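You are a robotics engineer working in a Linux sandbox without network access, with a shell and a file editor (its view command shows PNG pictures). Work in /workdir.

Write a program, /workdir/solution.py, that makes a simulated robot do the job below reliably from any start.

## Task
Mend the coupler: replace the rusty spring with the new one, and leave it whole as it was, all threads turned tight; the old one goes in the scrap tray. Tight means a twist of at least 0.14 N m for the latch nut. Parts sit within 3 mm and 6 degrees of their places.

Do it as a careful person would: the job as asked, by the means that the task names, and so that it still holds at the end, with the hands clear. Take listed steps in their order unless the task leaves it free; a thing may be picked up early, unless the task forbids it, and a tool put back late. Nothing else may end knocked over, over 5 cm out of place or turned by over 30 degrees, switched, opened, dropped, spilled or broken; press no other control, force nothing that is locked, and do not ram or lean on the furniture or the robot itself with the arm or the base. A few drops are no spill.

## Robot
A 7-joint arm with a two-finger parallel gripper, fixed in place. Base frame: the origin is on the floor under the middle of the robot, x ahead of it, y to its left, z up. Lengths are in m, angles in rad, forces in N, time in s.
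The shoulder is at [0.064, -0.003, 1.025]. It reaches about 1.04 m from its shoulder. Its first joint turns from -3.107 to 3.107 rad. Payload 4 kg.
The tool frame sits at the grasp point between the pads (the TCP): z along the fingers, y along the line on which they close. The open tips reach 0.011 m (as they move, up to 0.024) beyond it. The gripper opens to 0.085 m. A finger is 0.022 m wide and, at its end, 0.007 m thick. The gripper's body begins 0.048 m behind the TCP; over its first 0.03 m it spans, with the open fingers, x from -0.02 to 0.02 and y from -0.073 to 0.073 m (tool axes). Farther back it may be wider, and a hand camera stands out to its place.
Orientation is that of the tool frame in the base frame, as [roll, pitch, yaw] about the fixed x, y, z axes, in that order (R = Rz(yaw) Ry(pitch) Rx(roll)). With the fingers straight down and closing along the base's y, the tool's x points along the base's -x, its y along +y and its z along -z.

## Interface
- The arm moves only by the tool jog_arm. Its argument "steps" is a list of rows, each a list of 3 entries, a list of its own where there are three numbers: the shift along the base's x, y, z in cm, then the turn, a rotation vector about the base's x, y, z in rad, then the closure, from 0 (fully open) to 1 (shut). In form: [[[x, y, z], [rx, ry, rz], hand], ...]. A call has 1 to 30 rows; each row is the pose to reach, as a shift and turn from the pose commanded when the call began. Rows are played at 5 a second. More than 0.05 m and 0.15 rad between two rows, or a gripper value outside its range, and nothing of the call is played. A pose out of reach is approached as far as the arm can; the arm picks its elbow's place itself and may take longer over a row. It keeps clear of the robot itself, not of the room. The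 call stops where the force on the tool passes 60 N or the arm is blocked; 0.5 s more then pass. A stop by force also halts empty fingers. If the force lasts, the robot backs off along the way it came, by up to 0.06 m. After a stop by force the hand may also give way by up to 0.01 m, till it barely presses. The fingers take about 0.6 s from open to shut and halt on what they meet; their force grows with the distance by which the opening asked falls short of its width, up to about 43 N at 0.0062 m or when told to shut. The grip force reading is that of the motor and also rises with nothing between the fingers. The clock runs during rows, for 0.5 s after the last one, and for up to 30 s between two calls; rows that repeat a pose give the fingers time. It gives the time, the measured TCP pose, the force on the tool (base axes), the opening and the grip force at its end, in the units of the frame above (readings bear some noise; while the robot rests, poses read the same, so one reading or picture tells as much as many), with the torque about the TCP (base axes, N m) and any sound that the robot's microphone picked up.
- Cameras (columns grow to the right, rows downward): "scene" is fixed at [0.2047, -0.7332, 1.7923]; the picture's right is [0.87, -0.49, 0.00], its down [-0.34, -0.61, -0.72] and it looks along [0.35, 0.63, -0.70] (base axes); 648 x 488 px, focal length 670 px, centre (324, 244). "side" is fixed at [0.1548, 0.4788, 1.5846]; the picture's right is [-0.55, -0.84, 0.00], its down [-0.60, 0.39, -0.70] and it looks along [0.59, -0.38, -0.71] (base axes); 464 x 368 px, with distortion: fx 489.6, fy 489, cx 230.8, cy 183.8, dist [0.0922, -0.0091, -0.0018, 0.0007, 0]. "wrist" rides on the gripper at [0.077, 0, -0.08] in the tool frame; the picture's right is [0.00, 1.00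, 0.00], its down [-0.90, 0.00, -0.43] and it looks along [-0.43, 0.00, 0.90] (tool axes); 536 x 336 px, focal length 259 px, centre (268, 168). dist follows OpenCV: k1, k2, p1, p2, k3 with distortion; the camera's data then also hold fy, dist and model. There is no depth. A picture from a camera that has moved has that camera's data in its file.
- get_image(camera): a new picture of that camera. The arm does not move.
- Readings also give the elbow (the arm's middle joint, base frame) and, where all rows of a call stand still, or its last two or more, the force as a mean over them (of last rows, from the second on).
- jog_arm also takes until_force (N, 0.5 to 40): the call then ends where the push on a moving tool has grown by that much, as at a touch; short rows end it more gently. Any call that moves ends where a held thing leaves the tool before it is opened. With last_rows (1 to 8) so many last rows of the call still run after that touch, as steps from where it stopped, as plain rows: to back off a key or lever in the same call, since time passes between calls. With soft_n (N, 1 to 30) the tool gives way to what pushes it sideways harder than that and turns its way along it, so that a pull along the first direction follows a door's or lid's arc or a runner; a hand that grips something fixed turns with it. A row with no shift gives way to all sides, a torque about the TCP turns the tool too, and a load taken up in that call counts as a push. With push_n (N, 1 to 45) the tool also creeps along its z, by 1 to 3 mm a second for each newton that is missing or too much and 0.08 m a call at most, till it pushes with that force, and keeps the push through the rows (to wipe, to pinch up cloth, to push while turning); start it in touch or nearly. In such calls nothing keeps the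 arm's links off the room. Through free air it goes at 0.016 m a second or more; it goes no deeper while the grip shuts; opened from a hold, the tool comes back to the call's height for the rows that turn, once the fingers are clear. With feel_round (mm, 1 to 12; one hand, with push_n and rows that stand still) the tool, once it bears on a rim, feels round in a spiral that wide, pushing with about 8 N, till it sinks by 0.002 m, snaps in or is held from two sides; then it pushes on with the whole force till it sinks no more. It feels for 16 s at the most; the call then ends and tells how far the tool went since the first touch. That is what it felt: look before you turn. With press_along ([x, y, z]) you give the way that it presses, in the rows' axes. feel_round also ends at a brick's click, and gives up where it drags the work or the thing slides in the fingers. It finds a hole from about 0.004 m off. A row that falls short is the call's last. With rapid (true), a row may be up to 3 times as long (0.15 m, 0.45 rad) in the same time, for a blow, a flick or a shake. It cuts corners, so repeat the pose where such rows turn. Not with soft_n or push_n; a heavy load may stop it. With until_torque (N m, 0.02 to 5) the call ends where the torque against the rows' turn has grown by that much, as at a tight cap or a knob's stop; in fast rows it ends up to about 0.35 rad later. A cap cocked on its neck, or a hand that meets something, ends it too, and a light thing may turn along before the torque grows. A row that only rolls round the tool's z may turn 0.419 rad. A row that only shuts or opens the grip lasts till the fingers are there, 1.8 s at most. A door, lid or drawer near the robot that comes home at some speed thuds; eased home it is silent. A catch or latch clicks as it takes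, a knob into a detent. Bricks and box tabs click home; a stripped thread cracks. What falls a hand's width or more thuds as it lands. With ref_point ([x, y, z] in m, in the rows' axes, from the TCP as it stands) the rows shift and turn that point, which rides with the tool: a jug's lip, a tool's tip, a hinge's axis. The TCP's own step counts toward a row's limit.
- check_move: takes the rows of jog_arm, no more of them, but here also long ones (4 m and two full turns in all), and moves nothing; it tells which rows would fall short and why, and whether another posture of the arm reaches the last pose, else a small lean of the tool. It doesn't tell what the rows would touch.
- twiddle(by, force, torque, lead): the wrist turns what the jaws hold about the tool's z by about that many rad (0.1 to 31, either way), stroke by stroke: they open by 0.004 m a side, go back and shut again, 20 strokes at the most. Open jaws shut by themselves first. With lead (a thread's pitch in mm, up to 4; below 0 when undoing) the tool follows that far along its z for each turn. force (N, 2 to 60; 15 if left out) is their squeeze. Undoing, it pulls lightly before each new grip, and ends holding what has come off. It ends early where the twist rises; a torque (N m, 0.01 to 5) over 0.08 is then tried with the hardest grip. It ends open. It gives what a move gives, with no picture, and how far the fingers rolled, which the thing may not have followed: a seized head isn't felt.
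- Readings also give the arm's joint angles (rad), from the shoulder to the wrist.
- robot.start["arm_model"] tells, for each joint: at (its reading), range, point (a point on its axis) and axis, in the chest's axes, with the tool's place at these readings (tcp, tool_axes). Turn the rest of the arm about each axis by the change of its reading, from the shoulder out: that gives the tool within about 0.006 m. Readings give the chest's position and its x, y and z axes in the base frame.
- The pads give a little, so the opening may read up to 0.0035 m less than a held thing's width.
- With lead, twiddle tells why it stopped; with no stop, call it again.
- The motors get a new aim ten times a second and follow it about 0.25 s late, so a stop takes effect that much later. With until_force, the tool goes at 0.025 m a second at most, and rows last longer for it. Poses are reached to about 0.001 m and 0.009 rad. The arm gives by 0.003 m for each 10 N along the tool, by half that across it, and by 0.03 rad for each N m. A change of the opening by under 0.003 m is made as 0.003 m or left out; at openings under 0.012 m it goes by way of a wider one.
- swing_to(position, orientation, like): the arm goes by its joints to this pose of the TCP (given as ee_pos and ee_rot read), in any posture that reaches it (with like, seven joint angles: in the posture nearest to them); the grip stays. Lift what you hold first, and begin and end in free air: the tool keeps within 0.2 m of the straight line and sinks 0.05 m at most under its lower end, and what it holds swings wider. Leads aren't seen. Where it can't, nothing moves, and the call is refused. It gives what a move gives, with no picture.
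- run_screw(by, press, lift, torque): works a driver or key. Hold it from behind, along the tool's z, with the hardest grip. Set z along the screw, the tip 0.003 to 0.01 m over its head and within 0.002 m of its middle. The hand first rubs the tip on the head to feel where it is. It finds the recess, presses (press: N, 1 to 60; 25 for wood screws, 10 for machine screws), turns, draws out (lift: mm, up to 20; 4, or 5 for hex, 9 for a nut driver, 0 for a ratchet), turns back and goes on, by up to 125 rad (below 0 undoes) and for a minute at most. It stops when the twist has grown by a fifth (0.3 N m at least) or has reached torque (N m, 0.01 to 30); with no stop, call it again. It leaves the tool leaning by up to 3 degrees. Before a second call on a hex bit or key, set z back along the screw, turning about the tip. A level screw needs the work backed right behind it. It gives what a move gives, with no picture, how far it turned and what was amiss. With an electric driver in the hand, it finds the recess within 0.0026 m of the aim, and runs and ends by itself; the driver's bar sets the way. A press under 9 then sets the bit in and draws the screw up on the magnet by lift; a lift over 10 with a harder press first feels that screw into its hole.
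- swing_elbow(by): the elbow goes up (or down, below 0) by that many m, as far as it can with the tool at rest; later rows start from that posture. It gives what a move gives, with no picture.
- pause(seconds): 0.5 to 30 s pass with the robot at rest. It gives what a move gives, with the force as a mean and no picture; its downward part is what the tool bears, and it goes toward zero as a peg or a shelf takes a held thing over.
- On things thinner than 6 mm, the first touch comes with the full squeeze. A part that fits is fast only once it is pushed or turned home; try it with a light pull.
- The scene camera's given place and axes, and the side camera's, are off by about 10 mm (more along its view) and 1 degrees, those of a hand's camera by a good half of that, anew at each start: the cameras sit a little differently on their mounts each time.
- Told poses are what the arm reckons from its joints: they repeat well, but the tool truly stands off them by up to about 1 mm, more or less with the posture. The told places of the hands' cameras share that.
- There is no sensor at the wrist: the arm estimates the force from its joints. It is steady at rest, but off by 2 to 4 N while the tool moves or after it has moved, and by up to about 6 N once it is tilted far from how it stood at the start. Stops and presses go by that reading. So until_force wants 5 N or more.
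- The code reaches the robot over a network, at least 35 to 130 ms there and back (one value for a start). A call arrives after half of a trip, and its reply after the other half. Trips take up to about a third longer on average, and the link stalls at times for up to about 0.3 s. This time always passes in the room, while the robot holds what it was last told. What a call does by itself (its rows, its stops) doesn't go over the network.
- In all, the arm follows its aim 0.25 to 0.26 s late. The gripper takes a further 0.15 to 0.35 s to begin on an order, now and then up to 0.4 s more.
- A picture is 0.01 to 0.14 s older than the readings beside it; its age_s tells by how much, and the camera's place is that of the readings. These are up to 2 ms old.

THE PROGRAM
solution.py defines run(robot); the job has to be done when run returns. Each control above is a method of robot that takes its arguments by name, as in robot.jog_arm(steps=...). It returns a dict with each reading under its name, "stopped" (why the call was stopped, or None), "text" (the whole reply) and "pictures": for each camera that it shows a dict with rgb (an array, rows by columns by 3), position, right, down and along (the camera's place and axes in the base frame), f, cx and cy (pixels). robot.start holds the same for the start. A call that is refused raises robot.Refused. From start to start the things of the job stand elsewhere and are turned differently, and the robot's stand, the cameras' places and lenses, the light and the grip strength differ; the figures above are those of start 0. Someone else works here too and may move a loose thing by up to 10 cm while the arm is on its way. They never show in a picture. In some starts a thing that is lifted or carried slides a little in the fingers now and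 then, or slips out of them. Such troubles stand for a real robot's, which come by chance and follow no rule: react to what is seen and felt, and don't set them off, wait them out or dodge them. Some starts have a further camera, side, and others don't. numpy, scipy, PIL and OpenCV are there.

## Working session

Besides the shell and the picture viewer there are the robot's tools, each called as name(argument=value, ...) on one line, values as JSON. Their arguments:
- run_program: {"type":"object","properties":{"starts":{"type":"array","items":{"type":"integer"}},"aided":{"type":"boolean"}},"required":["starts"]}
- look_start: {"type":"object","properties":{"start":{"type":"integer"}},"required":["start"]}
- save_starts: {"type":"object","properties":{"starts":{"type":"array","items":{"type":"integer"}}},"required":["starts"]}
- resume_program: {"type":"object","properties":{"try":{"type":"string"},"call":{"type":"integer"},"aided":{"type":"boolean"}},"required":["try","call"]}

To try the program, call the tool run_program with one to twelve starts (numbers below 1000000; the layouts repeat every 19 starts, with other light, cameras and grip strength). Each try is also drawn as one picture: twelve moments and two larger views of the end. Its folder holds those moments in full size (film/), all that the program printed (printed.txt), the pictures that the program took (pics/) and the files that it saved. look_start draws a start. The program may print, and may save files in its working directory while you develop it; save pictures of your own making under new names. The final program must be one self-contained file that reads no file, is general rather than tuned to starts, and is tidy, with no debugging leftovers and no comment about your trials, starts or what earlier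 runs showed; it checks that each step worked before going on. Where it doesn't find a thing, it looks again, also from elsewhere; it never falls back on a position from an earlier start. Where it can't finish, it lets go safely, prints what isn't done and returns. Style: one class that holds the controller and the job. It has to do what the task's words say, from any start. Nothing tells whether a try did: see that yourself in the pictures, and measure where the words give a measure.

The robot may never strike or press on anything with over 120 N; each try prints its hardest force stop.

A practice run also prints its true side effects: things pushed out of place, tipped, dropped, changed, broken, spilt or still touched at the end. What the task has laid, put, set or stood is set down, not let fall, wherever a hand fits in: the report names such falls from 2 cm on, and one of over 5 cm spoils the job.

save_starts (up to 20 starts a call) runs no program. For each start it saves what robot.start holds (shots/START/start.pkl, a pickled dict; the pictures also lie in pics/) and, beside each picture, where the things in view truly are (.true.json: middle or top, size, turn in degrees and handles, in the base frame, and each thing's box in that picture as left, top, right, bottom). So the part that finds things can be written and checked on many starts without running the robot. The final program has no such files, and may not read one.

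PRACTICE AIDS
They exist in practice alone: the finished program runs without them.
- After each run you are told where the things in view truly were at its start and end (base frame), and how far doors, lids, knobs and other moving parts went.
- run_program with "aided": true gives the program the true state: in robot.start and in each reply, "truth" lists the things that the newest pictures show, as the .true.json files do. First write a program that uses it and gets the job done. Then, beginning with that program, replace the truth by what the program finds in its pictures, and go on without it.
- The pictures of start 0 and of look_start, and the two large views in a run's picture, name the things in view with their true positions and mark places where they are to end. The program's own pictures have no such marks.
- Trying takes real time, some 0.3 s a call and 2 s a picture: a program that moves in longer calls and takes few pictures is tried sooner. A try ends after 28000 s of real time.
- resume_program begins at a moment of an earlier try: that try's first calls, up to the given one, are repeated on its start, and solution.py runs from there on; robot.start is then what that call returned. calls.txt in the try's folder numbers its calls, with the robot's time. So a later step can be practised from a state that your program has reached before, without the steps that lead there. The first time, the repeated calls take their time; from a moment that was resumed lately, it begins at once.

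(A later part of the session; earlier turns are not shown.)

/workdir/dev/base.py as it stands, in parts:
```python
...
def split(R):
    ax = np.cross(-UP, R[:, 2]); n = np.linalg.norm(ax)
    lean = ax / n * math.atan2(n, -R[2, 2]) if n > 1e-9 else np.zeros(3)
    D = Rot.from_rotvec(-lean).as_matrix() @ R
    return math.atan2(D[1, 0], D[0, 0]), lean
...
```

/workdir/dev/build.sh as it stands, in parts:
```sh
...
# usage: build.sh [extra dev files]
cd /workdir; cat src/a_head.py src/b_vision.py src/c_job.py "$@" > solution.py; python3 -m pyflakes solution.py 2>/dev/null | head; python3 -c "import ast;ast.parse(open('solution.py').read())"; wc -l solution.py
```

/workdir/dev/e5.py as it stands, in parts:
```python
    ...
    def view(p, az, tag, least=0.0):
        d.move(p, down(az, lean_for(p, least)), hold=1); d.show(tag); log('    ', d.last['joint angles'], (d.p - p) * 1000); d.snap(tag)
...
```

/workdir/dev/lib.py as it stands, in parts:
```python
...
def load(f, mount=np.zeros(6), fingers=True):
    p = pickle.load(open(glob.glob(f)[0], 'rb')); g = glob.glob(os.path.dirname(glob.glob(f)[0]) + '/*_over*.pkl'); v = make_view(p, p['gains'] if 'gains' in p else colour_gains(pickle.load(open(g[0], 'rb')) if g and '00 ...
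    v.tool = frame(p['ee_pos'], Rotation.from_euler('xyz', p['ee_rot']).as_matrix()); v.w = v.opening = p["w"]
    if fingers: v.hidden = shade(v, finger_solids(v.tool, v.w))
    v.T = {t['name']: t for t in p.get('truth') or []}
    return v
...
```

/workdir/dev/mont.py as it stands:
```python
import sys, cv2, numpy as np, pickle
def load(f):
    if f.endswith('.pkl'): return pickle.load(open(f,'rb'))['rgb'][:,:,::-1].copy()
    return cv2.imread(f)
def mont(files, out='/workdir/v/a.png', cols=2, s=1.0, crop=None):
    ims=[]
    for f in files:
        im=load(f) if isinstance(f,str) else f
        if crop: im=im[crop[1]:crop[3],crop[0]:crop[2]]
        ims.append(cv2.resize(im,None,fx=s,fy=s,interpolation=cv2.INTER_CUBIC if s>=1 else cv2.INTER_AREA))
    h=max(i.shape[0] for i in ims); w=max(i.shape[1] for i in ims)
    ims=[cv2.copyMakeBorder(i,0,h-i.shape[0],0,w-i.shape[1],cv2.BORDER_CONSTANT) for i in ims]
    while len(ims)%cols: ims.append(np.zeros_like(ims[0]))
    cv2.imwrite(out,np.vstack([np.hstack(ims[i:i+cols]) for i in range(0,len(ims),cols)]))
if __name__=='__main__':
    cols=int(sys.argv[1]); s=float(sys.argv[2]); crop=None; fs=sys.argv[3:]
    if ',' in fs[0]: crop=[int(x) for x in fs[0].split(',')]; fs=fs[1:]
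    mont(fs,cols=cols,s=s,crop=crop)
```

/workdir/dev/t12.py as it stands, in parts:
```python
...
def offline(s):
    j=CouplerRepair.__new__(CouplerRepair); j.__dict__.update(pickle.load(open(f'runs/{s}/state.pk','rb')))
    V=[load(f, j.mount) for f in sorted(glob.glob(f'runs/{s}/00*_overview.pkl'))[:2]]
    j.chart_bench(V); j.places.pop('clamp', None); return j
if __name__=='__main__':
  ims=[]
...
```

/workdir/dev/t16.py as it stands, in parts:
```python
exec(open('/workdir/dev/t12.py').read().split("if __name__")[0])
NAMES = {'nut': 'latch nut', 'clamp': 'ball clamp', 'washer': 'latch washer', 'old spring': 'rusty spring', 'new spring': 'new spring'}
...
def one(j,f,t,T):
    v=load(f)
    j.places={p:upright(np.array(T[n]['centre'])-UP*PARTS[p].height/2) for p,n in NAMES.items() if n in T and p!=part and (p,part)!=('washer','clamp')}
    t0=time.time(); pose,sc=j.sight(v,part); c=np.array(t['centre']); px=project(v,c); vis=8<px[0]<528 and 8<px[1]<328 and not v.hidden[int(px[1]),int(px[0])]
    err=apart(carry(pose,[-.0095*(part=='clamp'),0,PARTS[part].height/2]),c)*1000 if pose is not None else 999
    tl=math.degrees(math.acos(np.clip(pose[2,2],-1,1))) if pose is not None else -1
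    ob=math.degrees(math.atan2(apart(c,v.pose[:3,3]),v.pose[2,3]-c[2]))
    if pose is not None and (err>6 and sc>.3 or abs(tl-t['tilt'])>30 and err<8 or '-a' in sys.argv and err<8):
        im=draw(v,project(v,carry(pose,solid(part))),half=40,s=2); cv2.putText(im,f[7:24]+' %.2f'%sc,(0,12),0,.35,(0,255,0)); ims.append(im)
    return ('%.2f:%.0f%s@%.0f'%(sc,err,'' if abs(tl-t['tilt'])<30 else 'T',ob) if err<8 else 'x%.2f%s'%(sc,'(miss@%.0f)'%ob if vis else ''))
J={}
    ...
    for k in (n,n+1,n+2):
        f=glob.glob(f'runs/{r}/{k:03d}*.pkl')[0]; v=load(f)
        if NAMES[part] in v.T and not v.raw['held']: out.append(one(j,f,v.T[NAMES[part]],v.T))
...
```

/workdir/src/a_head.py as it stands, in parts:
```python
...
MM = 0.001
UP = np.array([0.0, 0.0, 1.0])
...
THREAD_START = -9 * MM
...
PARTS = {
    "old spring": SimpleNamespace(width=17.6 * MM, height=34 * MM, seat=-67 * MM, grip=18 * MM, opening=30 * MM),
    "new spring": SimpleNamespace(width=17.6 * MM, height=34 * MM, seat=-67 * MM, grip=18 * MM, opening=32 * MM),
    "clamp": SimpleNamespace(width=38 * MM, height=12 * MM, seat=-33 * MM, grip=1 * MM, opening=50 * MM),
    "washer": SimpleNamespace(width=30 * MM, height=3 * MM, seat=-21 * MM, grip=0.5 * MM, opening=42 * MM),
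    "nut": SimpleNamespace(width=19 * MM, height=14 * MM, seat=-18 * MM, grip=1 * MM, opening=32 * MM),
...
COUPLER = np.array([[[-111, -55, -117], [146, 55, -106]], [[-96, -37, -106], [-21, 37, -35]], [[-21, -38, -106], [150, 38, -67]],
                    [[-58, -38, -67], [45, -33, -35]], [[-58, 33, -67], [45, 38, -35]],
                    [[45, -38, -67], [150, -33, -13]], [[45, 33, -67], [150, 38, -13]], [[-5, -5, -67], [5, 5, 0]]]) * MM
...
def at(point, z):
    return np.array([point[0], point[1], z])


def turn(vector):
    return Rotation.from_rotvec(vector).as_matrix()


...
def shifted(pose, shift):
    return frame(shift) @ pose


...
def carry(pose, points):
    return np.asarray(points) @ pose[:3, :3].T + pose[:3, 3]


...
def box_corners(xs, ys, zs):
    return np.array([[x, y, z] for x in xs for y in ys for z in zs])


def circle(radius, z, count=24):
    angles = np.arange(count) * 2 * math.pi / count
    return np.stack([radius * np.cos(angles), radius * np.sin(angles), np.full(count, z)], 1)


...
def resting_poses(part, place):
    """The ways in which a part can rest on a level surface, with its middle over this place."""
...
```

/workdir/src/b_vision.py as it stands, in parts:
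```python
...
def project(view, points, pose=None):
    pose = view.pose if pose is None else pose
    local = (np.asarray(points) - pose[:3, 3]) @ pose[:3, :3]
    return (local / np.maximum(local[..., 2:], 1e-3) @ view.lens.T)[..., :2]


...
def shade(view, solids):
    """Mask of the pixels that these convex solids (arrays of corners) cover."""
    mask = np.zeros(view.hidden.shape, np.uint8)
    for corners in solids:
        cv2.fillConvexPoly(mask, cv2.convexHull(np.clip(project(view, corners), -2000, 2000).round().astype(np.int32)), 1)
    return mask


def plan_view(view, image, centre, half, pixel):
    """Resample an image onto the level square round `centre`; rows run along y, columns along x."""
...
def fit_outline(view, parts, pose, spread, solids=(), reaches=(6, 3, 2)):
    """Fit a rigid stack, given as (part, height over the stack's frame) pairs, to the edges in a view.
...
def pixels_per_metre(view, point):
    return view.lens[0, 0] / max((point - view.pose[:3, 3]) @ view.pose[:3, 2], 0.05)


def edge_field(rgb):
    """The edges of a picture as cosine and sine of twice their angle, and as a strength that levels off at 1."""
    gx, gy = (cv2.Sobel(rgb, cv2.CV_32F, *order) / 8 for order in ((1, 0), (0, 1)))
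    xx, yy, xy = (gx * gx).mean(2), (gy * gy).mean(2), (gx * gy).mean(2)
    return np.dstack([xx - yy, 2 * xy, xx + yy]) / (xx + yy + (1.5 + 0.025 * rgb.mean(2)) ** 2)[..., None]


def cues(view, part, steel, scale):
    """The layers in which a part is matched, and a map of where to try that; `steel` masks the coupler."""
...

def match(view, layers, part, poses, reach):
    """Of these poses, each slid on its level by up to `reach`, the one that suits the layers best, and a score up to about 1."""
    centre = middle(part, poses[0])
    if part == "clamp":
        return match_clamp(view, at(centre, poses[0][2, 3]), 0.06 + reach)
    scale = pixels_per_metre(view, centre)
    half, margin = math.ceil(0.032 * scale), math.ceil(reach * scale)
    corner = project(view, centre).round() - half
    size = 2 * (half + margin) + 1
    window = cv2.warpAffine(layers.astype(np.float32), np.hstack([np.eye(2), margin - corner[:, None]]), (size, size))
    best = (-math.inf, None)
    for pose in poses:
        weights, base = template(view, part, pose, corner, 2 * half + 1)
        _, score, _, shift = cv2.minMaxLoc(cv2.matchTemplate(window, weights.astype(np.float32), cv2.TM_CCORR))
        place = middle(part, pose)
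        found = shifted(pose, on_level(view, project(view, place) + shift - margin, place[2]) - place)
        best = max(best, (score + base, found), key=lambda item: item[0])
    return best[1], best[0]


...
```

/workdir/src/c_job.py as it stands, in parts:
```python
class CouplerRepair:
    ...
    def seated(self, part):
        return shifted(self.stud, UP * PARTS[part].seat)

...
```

```bash
cd /workdir && grep -h -E "twiddle|^==|^!!" runs/009_start39/log.txt | cut -c1-230; echo; grep -E "put_on_stud|feel_down" runs/009_start39/log.txt | cut -c1-200; for r in 009_start38 009_start44; do echo $r; grep -E "^!!|moved|GAVE" runs/$r/log.txt | cut -c1-200 | head -8; done; ls runs/009_start39/*.pkl | xargs -n1 basename | tr '\n' ' '
```

```text
== find_coupler
!! the stud was not felt where it was seen
== remove_nut
 119.2 twiddle<remove_nut [ 448.  -456.   867.9] az 129 lean 0 F [0.3, -3.7, -0.4] w 29.0 q3 -0.46 q7 2.88 -13.614 
 188.2 twiddle<remove_nut [ 447.5 -456.   871.7] az 129 lean 1 F [-0.8, -1.6, 0.6] w 29.0 q3 -0.50 q7 2.85 -12.566 
 254.8 twiddle<remove_nut [ 446.9 -456.2  879.3] az 129 lean 1 F [0.8, -0.9, -0.9] w 18.9 q3 -0.52 q7 2.85 -12.566 it has come off its thread and is still held
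== remove_clamp
== scrap_old_spring
== fit_spring
== fit_clamp
== fit_nut
== tighten_nut
 426.6 twiddle<tighten_nut [ 447.8 -455.9  871.4] az 120 lean 1 F [-0.3, -2.5, 0.5] w 29.0 q3 0.91 q7 -2.89 17.453 
 498.3 twiddle<tighten_nut [ 447.9 -456.3  868. ] az 129 lean 1 F [-1.4, -0.7, -1.2] w 29.0 q3 0.86 q7 -2.74 15.533 
 536.1 twiddle<tighten_nut [ 448.  -456.9  867.1] az -94 lean 1 F [-1.6, -1.3, 0.4] w 29.0 q3 0.33 q7 -0.61 4.73 the twist at the wrist rose to the torque asked fo
== inspect

  19.6 feel_down<measure_stud [ 446.5 -457.5  880.7] az 40 lean 0 F [0.6, -0.9, 6.4] w 0.0 q3 0.06 q7 1.60  
  43.5 feel_down<measure_stud [ 447.  -456.6  880.7] az 40 lean 0 F [0.0, -0.9, 1.7] w 0.0 q3 0.07 q7 1.60  stopped in row 6: the force on the tool changed by
 262.5 feel_down<set_down [ 455.  -289.5  767. ] az 40 lean 1 F [-0.2, -1.7, 1.5] w 18.9 q3 -0.13 q7 1.19  stopped in row 5: the force on the tool changed by
 277.6 feel_down<set_down [ 535.1 -242.   764.8] az 40 lean 0 F [0.6, -1.7, 1.2] w 38.1 q3 -0.14 q7 1.05  stopped in row 6: the force on the tool changed by
 295.1 feel_down<set_down [ 673.2 -283.8  784.6] az 40 lean 0 F [0.1, -2.3, 3.0] w 17.1 q3 -0.13 q7 1.08  stopped in row 6: the force on the tool changed by
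 312.8 put_on_stud<fit_spring [ 446.5 -457.5  908.8] az 40 lean 0 F [-0.7, -2.0, -0.9] w 17.1 q3 -0.16 q7 1.49  
      pic 019_put_on_stud new spring true in tool [ 5.3 -0.4 24.9] yaw 2 tilt 1 hold [ 0.4  0.  25.9]
 313.6 put_on_stud<fit_spring [ 446.2 -457.3  902.6] az 40 lean 0 F [-1.3, -2.1, -0.5] w 17.1 q3 -0.16 q7 1.49  
 315.2 feel_down<put_on_stud [ 445.8 -457.5  892.6] az 40 lean 0 F [-1.0, -2.3, 0.0] w 17.1 q3 -0.15 q7 1.49  
 319.6 feel_down<put_on_stud [ 446.1 -457.7  832.1] az 40 lean 0 F [0.7, -1.8, 0.9] w 17.1 q3 -0.15 q7 1.48  stopped in row 18: the force on the tool changed b
 321.7 rise<put_on_stud [ 446.  -458.   895.7] az 40 lean 0 F [-2.0, -1.6, -0.8] w 32.5 q3 -0.16 q7 1.49  
      pic 020_put_on_stud
 335.5 put_on_stud<fit_clamp [ 446.4 -457.5  891.1] az 40 lean 0 F [0.2, -0.6, 0.4] w 38.1 q3 -0.16 q7 1.49  
      pic 025_put_on_stud clamp true in tool [-5.5 -0.4 18.3] yaw 0 tilt 0 hold [ 0.2 -0.  19.1]
 336.4 put_on_stud<fit_clamp [ 447.1 -457.6  883.8] az 40 lean 0 F [0.2, -0.9, 0.6] w 38.1 q3 -0.16 q7 1.49  
 337.9 feel_down<put_on_stud [ 445.9 -457.5  875.2] az 40 lean 0 F [0.8, -0.1, 0.2] w 38.1 q3 -0.15 q7 1.49  
 340.4 feel_down<put_on_stud [ 446.  -457.7  848.1] az 40 lean 0 F [-1.4, -1.2, 2.4] w 38.1 q3 -0.15 q7 1.48  stopped in row 9: the force on the tool changed by
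 342.5 rise<put_on_stud [ 446.7 -457.3  897. ] az 40 lean 0 F [-0.2, -0.5, -1.4] w 50.8 q3 -0.16 q7 1.49  
      pic 026_put_on_stud
 355.1 put_on_stud<fit_nut [ 445.9 -457.8  893.3] az 40 lean 0 F [-1.3, -2.9, -1.0] w 18.9 q3 -0.16 q7 1.49  
      pic 031_put_on_stud nut true in tool [ 4.2 -0.7 19.4] yaw -30 tilt 0 hold [-0.1  0.  20.3]
 355.9 put_on_stud<fit_nut [ 446.6 -457.   886.4] az 40 lean 0 F [-2.5, -2.9, 2.0] w 18.9 q3 -0.16 q7 1.49  
 357.4 feel_down<put_on_stud [ 445.9 -457.5  877.9] az 40 lean 0 F [-1.2, -4.2, 1.5] w 18.9 q3 -0.16 q7 1.48  
 358.6 feel_down<put_on_stud [ 445.7 -457.9  874. ] az 40 lean 0 F [-1.1, -2.5, 2.5] w 18.9 q3 -0.16 q7 1.49  stopped in row 3: the force on the tool changed by
 360.5 rise<put_on_stud [ 446.4 -456.8  895.8] az 40 lean 0 F [-1.1, -2.3, 0.0] w 31.8 q3 -0.16 q7 1.49  
      pic 032_put_on_stud
009_start38
      moved blue bullet plug [0.727, 0.484, 0.746] -> [0.727, 0.516, 0.746] 90.0 90
      moved blue bullet plug [0.727, 0.516, 0.746] -> [0.727, 0.484, 0.746] 90.0 90
      moved blue bullet plug [0.727, 0.484, 0.746] -> [0.727, 0.516, 0.746] 90.0 90
      moved blue bullet plug [0.727, 0.516, 0.746] -> [0.727, 0.484, 0.746] 90.0 90
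      moved blue bullet plug [0.727, 0.484, 0.746] -> [0.727, 0.516, 0.746] 90.0 90
      moved blue bullet plug [0.727, 0.516, 0.746] -> [0.727, 0.484, 0.746] 90.0 90
      moved blue bullet plug [0.727, 0.484, 0.746] -> [0.727, 0.516, 0.746] 90.0 90
      moved blue bullet plug [0.727, 0.516, 0.746] -> [0.727, 0.484, 0.746] 90.0 90
009_start44
      moved blue bullet plug [0.623, -0.484, 0.746] -> [0.623, -0.516, 0.746] -90.0 90
      moved blue bullet plug [0.623, -0.516, 0.746] -> [0.623, -0.484, 0.746] -90.0 90
      moved blue bullet plug [0.623, -0.484, 0.746] -> [0.623, -0.516, 0.746] -90.0 90
      moved blue bullet plug [0.623, -0.516, 0.746] -> [0.623, -0.484, 0.746] -90.0 90
      moved blue bullet plug [0.623, -0.484, 0.746] -> [0.623, -0.516, 0.746] -90.0 90
      moved blue bullet plug [0.623, -0.516, 0.746] -> [0.623, -0.484, 0.746] -90.0 90
      moved blue bullet plug [0.623, -0.484, 0.746] -> [0.623, -0.516, 0.746] -90.0 90
      moved blue bullet plug [0.623, -0.516, 0.746] -> [0.623, -0.484, 0.746] -90.0 90
000_overview.pkl 001_overview.pkl 002_measure_stud.pkl 003_measure_stud.pkl 004_overview.pkl 005_overview.pkl 006_measure_stud.pkl 007_measure_stud.pkl 008_lift_off.pkl 009_set_down.pkl 010_lift_off.pkl 011_set_down.pkl 012_lift_off.pkl 013_scrap_place.pkl 014_set_down.pkl 015_locate.pkl 016_fetch.pkl 017_fetch.pkl 018_fetch.pkl 019_put_on_stud.pkl 020_put_on_stud.pkl 021_locate.pkl 022_fetch.pkl 023_fetch.pkl 024_fetch.pkl 025_put_on_stud.pkl 026_put_on_stud.pkl 027_locate.pkl 028_fetch.pkl 029_fetch.pkl 030_fetch.pkl 031_put_on_stud.pkl 032_put_on_stud.pkl 033_inspect.pkl 
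```

```bash
cd /workdir && for r in 009_start42 010_start38; do echo $r; grep -h -E "twiddle" runs/$r/log.txt | cut -c1-230;  ls runs/$r/*.pkl | xargs -n1 basename | tr '\n' ' '; done; grep -h -i -E "twiddle" runs/009_start39/calls.txt | cut -c1-300 | head -12
```

```text
009_start42
  99.7 twiddle<remove_nut [ 648.4 -273.   868.5] az 152 lean 0 F [1.5, 0.0, -0.2] w 29.1 q3 -0.63 q7 2.83 -12.915 
 169.1 twiddle<remove_nut [ 648.3 -272.9  872. ] az 151 lean 1 F [-0.6, -0.2, -1.1] w 29.1 q3 -0.52 q7 2.86 -12.566 
 235.7 twiddle<remove_nut [ 648.1 -273.3  879.8] az 151 lean 1 F [1.1, -0.7, -1.5] w 18.8 q3 -0.49 q7 2.87 -12.566 it has come off its thread and is still held
 432.2 twiddle<tighten_nut [ 648.7 -273.   873.5] az 161 lean 1 F [0.7, -1.3, -0.9] w 29.1 q3 0.66 q7 -2.75 17.802 
 504.4 twiddle<tighten_nut [ 648.7 -272.6  869.8] az 161 lean 1 F [1.6, -2.1, -1.6] w 29.1 q3 0.67 q7 -2.76 15.708 
 542.9 twiddle<tighten_nut [ 648.3 -272.7  869.5] az -32 lean 1 F [-1.6, -1.9, -1.0] w 29.1 q3 0.08 q7 -0.09 4.259 the twist at the wrist rose to the torque asked fo
000_overview.pkl 001_overview.pkl 002_measure_stud.pkl 003_measure_stud.pkl 004_lift_off.pkl 005_set_down.pkl 006_lift_off.pkl 007_set_down.pkl 008_lift_off.pkl 009_scrap_place.pkl 010_set_down.pkl 011_locate.pkl 012_fetch.pkl 013_fetch.pkl 014_fetch.pkl 015_set_down.pkl 016_locate.pkl 017_fetch.pkl 018_fetch.pkl 019_fetch.pkl 020_put_on_stud.pkl 021_put_on_stud.pkl 022_locate.pkl 023_fetch.pkl 024_fetch.pkl 025_fetch.pkl 026_put_on_stud.pkl 027_put_on_stud.pkl 028_locate.pkl 029_fetch.pkl 030_fetch.pkl 031_fetch.pkl 032_put_on_stud.pkl 033_put_on_stud.pkl 034_inspect.pkl 010_start38
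000_lift_off.pkl 001_set_down.pkl 002_lift_off.pkl 003_set_down.pkl 004_lift_off.pkl 005_scrap_place.pkl 006_set_down.pkl 007_locate.pkl 008_fetch.pkl 009_fetch.pkl 010_fetch.pkl 011_set_down.pkl 012_locate.pkl 013_fetch.pkl 014_fetch.pkl 015_fetch.pkl 016_put_on_stud.pkl 017_put_on_stud.pkl 018_locate.pkl 019_fetch.pkl 020_fetch.pkl 021_fetch.pkl 022_put_on_stud.pkl 023_put_on_stud.pkl 024_locate.pkl 025_fetch.pkl 026_fetch.pkl 027_fetch.pkl 028_put_on_stud.pkl 029_overview.pkl 030_study.pkl 031_study.pkl 032_study.pkl 35 119.2 s twiddle
36 188.2 s twiddle
37 254.8 s twiddle
126 426.6 s twiddle
127 498.3 s twiddle
128 536.1 s twiddle
```

```bash
cd /workdir && for r in 009_start38 009_start44; do echo $r; grep -v "plug" runs/$r/log.txt | sed -n '/come off/,$p' | cut -c1-190 | head -14; done; echo; grep -v plug runs/010_start38/log.txt | sed -n '/027_fetch/,$p' | cut -c1-220 | head -24
```

```text
009_start38
 226.6 twiddle<remove_nut [680.2 121.9 881.5] az -173 lean 1 F [0.3, -2.0, -0.2] w 18.8 q3 -0.61 q7 2.79 -9.425 it has come off its thread and is still held
 227.4 grip<take_hold [680.2 121.8 881.4] az -173 lean 1 F [0.2, -2.0, -0.1] w 18.8 q3 -0.61 q7 2.79  
 228.4 lift_off<remove_nut [680.  121.6 896. ] az -173 lean 1 F [0.0, -1.3, 0.7] w 18.8 q3 -0.62 q7 2.80  
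      pic 004_lift_off nut true in tool [-0.  -0.2 21.1] yaw 150 tilt 1 hold [-0.1 -0.1 19.7]
 231.4 set_down<put_aside [653.6 151.9 895.3] az 107 lean 1 F [-1.1, -0.8, -0.4] w 0.0 q3 -0.33 q7 1.45  stopped in row 11: the held thing left the tool; t
!! the nut slipped out of the fingers
 232.4 grip<let_go [653.6 152.  895.3] az 107 lean 1 F [-0.9, -0.9, -0.4] w 11.9 q3 -0.33 q7 1.45  
 233.6 grip<remove_nut [653.6 152.  895.2] az 107 lean 1 F [-1.0, -0.7, -0.4] w 32.0 q3 -0.33 q7 1.45  
 238.7 remove_nut [679.2 122.3 895.5] az -66 lean 0 F [-0.1, -0.7, 0.9] w 32.0 q3 0.33 q7 -1.20  
 239.8 remove_nut [681.5 121.2 864.9] az -73 lean 0 F [0.0, -0.7, 0.7] w 32.0 q3 0.35 q7 -1.31  
      moved latch nut [0.655, 0.155, 0.827] -> [0.66, 0.127, 0.8] -85.0 90
 317.9 twiddle<remove_nut [679.5 122.1 868. ] az 87 lean 0 F [0.4, -1.2, 1.1] w 16.5 q3 -0.28 q7 1.19 -12.235 
 385.3 twiddle<remove_nut [678.8 121.6 870.5] az -173 lean 0 F [0.5, -0.4, 1.6] w 16.5 q3 -0.63 q7 2.78 -11.188 
 456.1 twiddle<remove_nut [679.4 122.3 872.2] az 112 lean 0 F [1.5, -1.4, 1.9] w 17.2 q3 -0.36 q7 1.59 -8.116 
009_start44
 232.1 twiddle<remove_nut [ 623.9 -104.8  879.1] az 173 lean 0 F [0.1, 0.1, 0.0] w 18.9 q3 -0.71 q7 2.81 -12.566 it has come off its thread and is still held
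 232.8 grip<take_hold [ 623.8 -104.8  879. ] az 173 lean 0 F [0.1, 0.4, -0.2] w 18.9 q3 -0.71 q7 2.81  
 233.9 lift_off<remove_nut [ 623.9 -105.   897.5] az 173 lean 0 F [1.3, 1.1, -1.0] w 18.9 q3 -0.72 q7 2.83  
      pic 004_lift_off nut true in tool [ 0.1 -0.3 19.7] yaw -31 tilt 1 hold [-0.  -0.  19.7]
 235.7 set_down<put_aside [593.  -46.1 898. ] az 134 lean 0 F [0.0, -0.2, 0.4] w 0.0 q3 -0.57 q7 2.12  stopped in row 6: the held thing left the tool; th
!! the nut slipped out of the fingers
 236.9 grip<let_go [592.8 -46.2 897.8] az 134 lean 0 F [-0.3, -0.3, 0.4] w 11.9 q3 -0.57 q7 2.12  
 238.2 grip<remove_nut [592.8 -46.2 897.8] az 134 lean 0 F [-0.3, 0.0, 0.3] w 31.8 q3 -0.57 q7 2.12  
 239.9 remove_nut [ 623.6 -103.7  866.1] az 103 lean 0 F [0.0, 0.9, 0.6] w 31.8 q3 -0.41 q7 1.75  
 311.3 twiddle<remove_nut [ 624.5 -105.4  867.9] az 173 lean 0 F [-0.5, 0.8, 0.9] w 17.1 q3 -0.71 q7 2.82 -10.664 
 381.4 twiddle<remove_nut [ 624.5 -105.3  870. ] az 173 lean 1 F [0.3, 1.0, -0.2] w 17.5 q3 -0.70 q7 2.83 -12.566 
 443.9 twiddle<remove_nut [ 625.4 -105.5  872.1] az 150 lean 1 F [0.5, 0.4, 0.5] w 17.5 q3 -0.61 q7 2.48 -9.023 
 528.1 twiddle<remove_nut [ 624.6 -105.2  874.1] az 57 lean 1 F [-0.5, 0.3, 0.0] w 16.4 q3 -0.22 q7 1.06 -10.943 
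 606.8 twiddle<remove_nut [ 623.9 -105.2  877. ] az 19 lean 1 F [0.1, 1.6, 1.2] w 17.5 q3 -0.04 q7 0.48 -11.519 it turns too hard, or the strokes slip, at about 0

      pic 027_fetch nut true in tool [-0.2 -0.4 25.9] yaw 150 tilt 3 hold [-0.1  0.  19.8]
 378.8 put_on_stud<fit_nut [680.8 120.7 892.4] az -103 lean 0 F [-0.5, -0.2, 0.8] w 18.8 q3 0.50 q7 -1.78  
      pic 028_put_on_stud nut true in tool [-0.3 -0.2 25.4] yaw 150 tilt 3 hold [-0.1  0.  19.8]
 379.7 put_on_stud<fit_nut [680.1 121.5 885.7] az -103 lean 0 F [-2.6, 0.1, 2.2] w 18.8 q3 0.50 q7 -1.77  
 381.3 feel_down<put_on_stud [679.6 121.5 880.3] az -103 lean 0 F [-0.7, -0.1, 2.9] w 18.8 q3 0.50 q7 -1.77  stopped in row 5: the force on the tool changed by
 382.1 put_on_stud<fit_nut [680.2 121.  887.8] az -103 lean 0 F [-3.4, -0.2, 1.5] w 18.8 q3 0.50 q7 -1.77  
 382.9 put_on_stud<fit_nut [679.9 120.8 886.2] az -103 lean 1 F [-3.8, 2.5, 3.5] w 18.8 q3 0.50 q7 -1.77  
 384.8 feel_down<put_on_stud [679.7 121.1 880.7] az -104 lean 0 F [-1.2, -0.1, 1.4] w 18.8 q3 0.49 q7 -1.77  stopped in row 5: the force on the tool changed by
 385.6 put_on_stud<fit_nut [680.5 120.8 888.8] az -104 lean 1 F [-0.9, -0.9, 1.8] w 18.8 q3 0.50 q7 -1.77  
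 386.4 put_on_stud<fit_nut [680.6 121.8 885. ] az -104 lean 0 F [-2.1, -3.0, 0.3] w 18.8 q3 0.50 q7 -1.78  
 387.8 feel_down<put_on_stud [679.8 121.5 881.7] az -104 lean 0 F [-2.5, -2.5, 2.7] w 16.8 q3 0.50 q7 -1.78  stopped in row 4: the force on the tool changed by
 388.6 put_on_stud<fit_nut [680.1 121.8 882.2] az -104 lean 1 F [-2.8, -3.1, 0.2] w 16.8 q3 0.50 q7 -1.78  
 389.5 put_on_stud<fit_nut [680.4 121.5 883.9] az -103 lean 0 F [-6.1, -1.7, 0.9] w 16.8 q3 0.49 q7 -1.77  
 391.1 feel_down<put_on_stud [680.  121.7 882. ] az -103 lean 0 F [-0.7, -1.4, 1.7] w 16.8 q3 0.49 q7 -1.77  stopped in row 5: the force on the tool changed by
 391.8 put_on_stud<fit_nut [680.2 121.6 885.8] az -103 lean 0 F [-0.3, -1.7, 0.3] w 16.8 q3 0.49 q7 -1.77  
 392.6 put_on_stud<fit_nut [679.7 122.  885.3] az -103 lean 0 F [0.5, -1.6, -0.2] w 16.8 q3 0.49 q7 -1.77  
 394.3 feel_down<put_on_stud [679.7 122.1 882.2] az -104 lean 0 F [-1.1, -2.0, 0.9] w 16.8 q3 0.49 q7 -1.78  stopped in row 5: the force on the tool changed by
 395.1 put_on_stud<fit_nut [679.2 122.3 885.8] az -104 lean 0 F [-0.2, -1.1, -0.9] w 16.8 q3 0.50 q7 -1.78  
 396.0 put_on_stud<fit_nut [680.7 122.1 885.4] az -103 lean 1 F [-6.2, -1.4, 1.5] w 16.8 q3 0.49 q7 -1.77  
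 397.4 feel_down<put_on_stud [680.2 121.8 882.4] az -103 lean 1 F [-3.4, -2.4, 2.3] w 16.8 q3 0.49 q7 -1.77  stopped in row 4: the force on the tool changed by
 398.2 put_on_stud<fit_nut [680.4 121.9 882.9] az -103 lean 1 F [-6.2, -2.1, -0.2] w 16.8 q3 0.49 q7 -1.78  
 399.1 put_on_stud<fit_nut [679.9 121.3 885.9] az -103 lean 0 F [-4.3, 0.5, 0.4] w 16.8 q3 0.49 q7 -1.77  
 400.6 feel_down<put_on_stud [680.  121.3 882.3] az -103 lean 0 F [-2.0, -0.5, 1.0] w 16.8 q3 0.49 q7 -1.77  stopped in row 4: the force on the tool changed by
 401.4 put_on_stud<fit_nut [679.9 121.2 884.5] az -103 lean 0 F [-3.3, -0.1, 0.0] w 16.8 q3 0.49 q7 -1.78  
```

```bash
cd /workdir && python3 dev/mont.py 4 2 178,60,358,260 runs/009_start39/{008,010,012,020,026,032,033}_*.pkl runs/009_start42/{008,021,027,033}_*.pkl runs/010_start38/017_*.pkl
```

```text
(no output)
```

View /workdir/v/a.png

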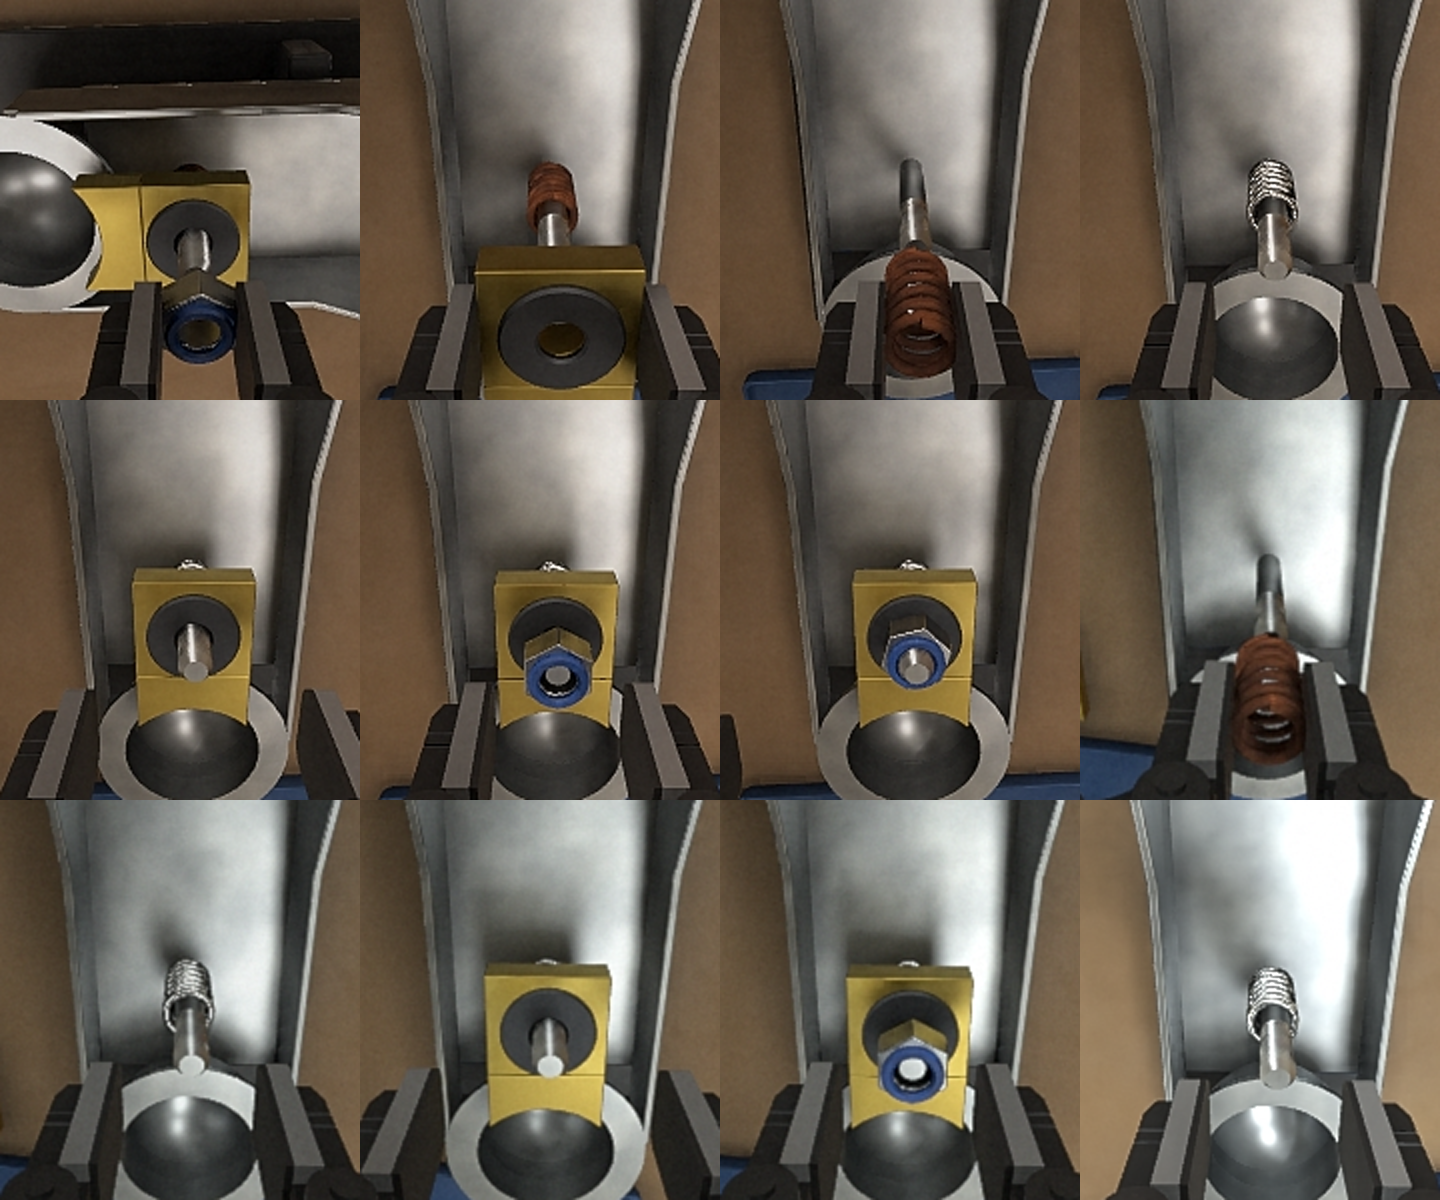

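```bash
cd /workdir && cat > dev/t17.py <<'EOF'
exec(open('/workdir/dev/t12.py').read().split("if __name__")[0])
def score(j,v,part):
    steel=shade(v,[carry(j.stud,box_corners(*b.T)) for b in COUPLER]); seat=j.seated(part)
    if part=='nut': seat=shifted(j.stud,UP*THREAD_START)
    layers,_=cues(v,part,steel,pixels_per_metre(v,seat[:3,3]))
    p,s=match(v,layers,part,[q for q in resting_poses(part,seat[:3,3]) if q[2,2]>.9],2*MM)
    if part in('nut','washer','clamp'): q,sh,_=fit_outline(v,[(part,0)],p if part=='clamp' else seat,[1*MM,1*MM,(4 if part=='nut' else .5)*MM,.02,.02,.1]); return '%.2f/%.2f'%(s,sh)+('(z%.1f)'%((q[2,3]-j.stud[2,3])*1000) if part=='nut' and sh>.5 else '')
    return '%.2f'%s
for r,L in (('009_start39',(10,12,20,26,32,33)),('009_start42',(6,8,21,27,33,34)),('010_start38',(2,4,17,23))):
    j=offline(r.replace('010','009'))
    for k,n in zip(L,('old','bare','new','clamp','nut','tight')):
        v=load(glob.glob(f'runs/{r}/{k:03d}*.pkl')[0])
        print(r,'%6s'%n,*['%s %s '%(p,score(j,v,p)) for p in PARTS])
EOF
python3 dev/t17.py
```

```text
009_start39    old old spring 0.59  new spring 0.18  clamp 0.52/0.13  washer 0.22/0.22  nut -0.26/0.00 
009_start39   bare old spring 0.00  new spring 0.49  clamp 0.00/0.00  washer -0.16/0.06  nut -0.17/0.00 
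009_start39    new old spring 0.00  new spring 0.72  clamp 0.00/0.04  washer -0.05/0.00  nut -0.19/0.00 
009_start39  clamp old spring 0.00  new spring 0.06  clamp 0.81/1.00  washer 0.80/0.94  nut -0.27/0.00 
009_start39    nut old spring 0.00  new spring 0.07  clamp 0.54/0.96  washer 0.46/0.75  nut 0.98/1.00(z-7.1) 
009_start39  tight old spring 0.00  new spring 0.01  clamp 0.74/1.00  washer 0.56/0.83  nut 0.46/1.00(z-16.8) 
009_start42    old old spring 0.52  new spring 0.17  clamp 0.51/0.22  washer 0.12/0.25  nut -0.36/0.00 
009_start42   bare old spring 0.00  new spring 0.52  clamp 0.05/0.08  washer -0.18/0.06  nut -0.16/0.00 
009_start42    new old spring 0.00  new spring 0.62  clamp 0.07/0.08  washer -0.04/0.00  nut -0.19/0.00 
009_start42  clamp old spring 0.00  new spring 0.09  clamp 0.82/0.93  washer 0.82/1.00  nut -0.21/0.00 
009_start42    nut old spring 0.00  new spring -0.00  clamp 0.60/1.00  washer 0.49/0.72  nut 0.99/1.00(z-9.2) 
009_start42  tight old spring 0.00  new spring 0.16  clamp 0.78/1.00  washer 0.61/0.81  nut 0.35/1.00(z-18.1) 
010_start38    old old spring 0.55  new spring 0.23  clamp 0.52/0.17  washer 0.24/0.22  nut -0.31/0.00 
010_start38   bare old spring 0.00  new spring 0.47  clamp 0.00/0.00  washer -0.22/0.03  nut -0.16/0.00 
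010_start38    new old spring 0.00  new spring 0.69  clamp 0.00/0.00  washer -0.09/0.08  nut -0.20/0.00 
010_start38  clamp old spring 0.00  new spring 0.07  clamp 0.86/1.00  washer 0.78/1.00  nut -0.14/0.00 
```

```bash
cd /workdir && python3 - <<'EOF'
import re
s=open('src/b_vision.py').read()
s=s.replace('''def match(view, layers, part, poses, reach):''','''def coiled(view, pose):
    """How well the edges on a spring at this pose run round its axis, from -1 to 1."""
    rings = np.vstack([circle(8 * MM, z) for z in np.linspace(3 * MM, 31 * MM, 15)])
    eye = carry(np.linalg.inv(pose), view.pose[:3, 3])[:2]
    rings = rings[rings[:, :2] @ eye > 4 * MM * np.linalg.norm(eye)]
    pixels = project(view, carry(pose, rings))
    angle = 2 * np.arctan2(*(project(view, carry(pose, rings @ turn(UP * 0.01))) - pixels).T[::-1])
    cosine, sine = (map_coordinates(layer, pixels.T[::-1], order=1) for layer in cv2.split(edge_field(view.rgb))[:2])
    return -float(np.mean(cosine * np.cos(angle) + sine * np.sin(angle)))


def match(view, layers, part, poses, reach):''')
open('src/b_vision.py','w').write(s)
s=open('dev/t16.py').read()
s=s.replace("return ('%.2f:%.0f%s@%.0f'%(sc,err,'' if abs(tl-t['tilt'])<30 else 'T',ob) if err<8 else 'x%.2f%s'%(sc,'(miss@%.0f)'%ob if vis else ''))",
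"c='c%.2f'%coiled(v,pose) if 'spring' in part and pose is not None else ''\n    return ('%.2f%s:%.0f%s@%.0f'%(sc,c,err,'' if abs(tl-t['tilt'])<30 else 'T',ob) if err<8 else 'x%.2f%s%s'%(sc,c,'(miss@%.0f)'%ob if vis else ''))")
open('dev/t16.py','w').write(s)
s=open('dev/t17.py').read()
s=s.replace("return '%.2f'%s\n","return '%.2f c%.2f'%(s,coiled(v,seat))\n")
open('dev/t17.py','w').write(s)
EOF
python3 dev/t17.py | grep -E "bare|  new|  old" | cut -c1-80; python3 dev/t16.py "new spring"
```

```text
009_start39    old old spring 0.59 c0.36  new spring 0.18 c0.36  clamp 0.52/0.13
009_start39   bare old spring 0.00 c-0.21  new spring 0.49 c-0.21  clamp 0.00/0.
009_start39    new old spring 0.00 c0.21  new spring 0.72 c0.21  clamp 0.00/0.04
009_start39  clamp old spring 0.00 c0.33  new spring 0.06 c0.33  clamp 0.81/1.00
009_start39    nut old spring 0.00 c0.26  new spring 0.07 c0.26  clamp 0.54/0.96
009_start39  tight old spring 0.00 c0.31  new spring 0.01 c0.31  clamp 0.74/1.00
009_start42    old old spring 0.52 c0.27  new spring 0.17 c0.27  clamp 0.51/0.22
009_start42   bare old spring 0.00 c-0.30  new spring 0.52 c-0.30  clamp 0.05/0.
009_start42    new old spring 0.00 c0.04  new spring 0.62 c0.04  clamp 0.07/0.08
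009_start42  clamp old spring 0.00 c0.32  new spring 0.09 c0.32  clamp 0.82/0.93
009_start42    nut old spring 0.00 c0.37  new spring -0.00 c0.37  clamp 0.60/1.0
009_start42  tight old spring 0.00 c0.31  new spring 0.16 c0.31  clamp 0.78/1.00
010_start38    old old spring 0.55 c0.39  new spring 0.23 c0.39  clamp 0.52/0.17
010_start38   bare old spring 0.00 c-0.20  new spring 0.47 c-0.20  clamp 0.00/0.
010_start38    new old spring 0.00 c0.23  new spring 0.69 c0.23  clamp 0.00/0.00
010_start38  clamp old spring 0.00 c0.31  new spring 0.07 c0.31  clamp 0.86/1.00
60 [102.   3. -58.] 90 0.89c0.01:0@14 x0.41c-0.21 x0.45c-0.06
38 0.90c0.12:6@27 0.87c0.34:7@36 0.92c0.28:1@25 0.93c0.51:1@39 0.89c-0.07:1@19 0.89c0.37:1@29 x0.60c0.35(miss@32) x0.64c-0.50(miss@20) 0.58c0.37:1@17 x0.56c-0.03(miss@18) 0.58c0.22:3@19
44 0.87c0.17:6@26 0.94c0.13:4@31 0.94c0.20:0@18 0.94c0.24:1@28 0.85c0.08:1@18 0.88c0.18:1@27 x0.61c-0.20(miss@18) 0.62c-0.45:3@18 0.64c0.12:1@17 x0.62c-0.16(miss@18) 0.60c0.15:1@18
58 0.87c0.18:8@27 x0.85c0.09(miss@29) 0.96c0.08:2@18 x0.47c-0.23 x0.62c-0.22 0.62c0.21:2@19 0.55c0.26:3@31 0.68c0.14:2@4
59 x0.51c-0.15 0.88c0.23:5@25 0.91c0.22:1@19 0.92c0.46:1@28 0.83c0.19:2@19 0.83c0.47:1@29 x0.58c0.09(miss@23) x0.59c-0.52(miss@12) 0.56c0.22:3@17 0.60c0.34:3@19 x0.74c-0.08(miss@17)
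60 x0.57c-0.21(miss@29) 0.88c0.25:4@28 0.93c0.12:0@20 0.93c0.44:2@26 0.85c0.00:0@19 0.68c-0.00:3@14 0.68c0.02:5@17 0.74c0.29:2@18 0.67c0.26:1@19 0.69c0.28:2@19
62 x0.89c0.21(miss@26) x0.88c0.21(miss@27) 0.89c-0.04:1@20 0.93c0.39:1@30 0.81c0.02:1@20 0.86c0.40:1@30 x0.64c0.56(miss@29) x0.64c-0.56(miss@25) 0.52c-0.03:5T@25 x0.58c-0.03(miss@32) 0.59c0.34:1@7
65 x0.87c0.27(miss@26) x0.88c0.13(miss@28) 0.87c-0.02:2@21 0.92c0.29:1@32 0.84c-0.05:2@21 0.87c0.30:1@32 x0.57c-0.68 0.67c-0.08:2@18 0.63c0.41:1@20 0.62c0.37:1@21 0.63c0.40:1@21
68 0.92c0.17:5@26 0.91c0.21:6@29 0.95c0.16:1@18 0.94c0.41:1@28 0.88c0.07:1@18 0.88c0.44:1@29 x0.57c-0.35(miss@20) x0.54c-0.28(miss@21) 0.50c0.31:4@17 0.53c0.17:4@17 0.51c0.13:5@17
```

```bash
cd /workdir && cat > dev/t18.py <<'EOF'
exec(open('/workdir/dev/t12.py').read().split("if __name__")[0])
ims=[]
for s in (38,44,58,59):
    j=offline(f'011_start{s}'); V=[load(f, j.mount) for f in sorted(glob.glob(f'runs/011_start{s}/00*_overview.pkl'))[:2]]
    im=np.clip(plan_view(V[1],V[1].rgb,at(j.stud[:3,3],j.bench_z),.6,.004)[0],0,255).astype(np.uint8)[:,:,::-1]
    ims+= [im[50:250,50:250], np.dstack([(j.chart.depth>0)*200,(j.chart.room>0)*160,0*j.chart.room]).astype(np.uint8)[50:250,50:250]]
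mont(ims,cols=4,s=1.8)
EOF
python3 dev/t18.py
```

```text
(no output)
```

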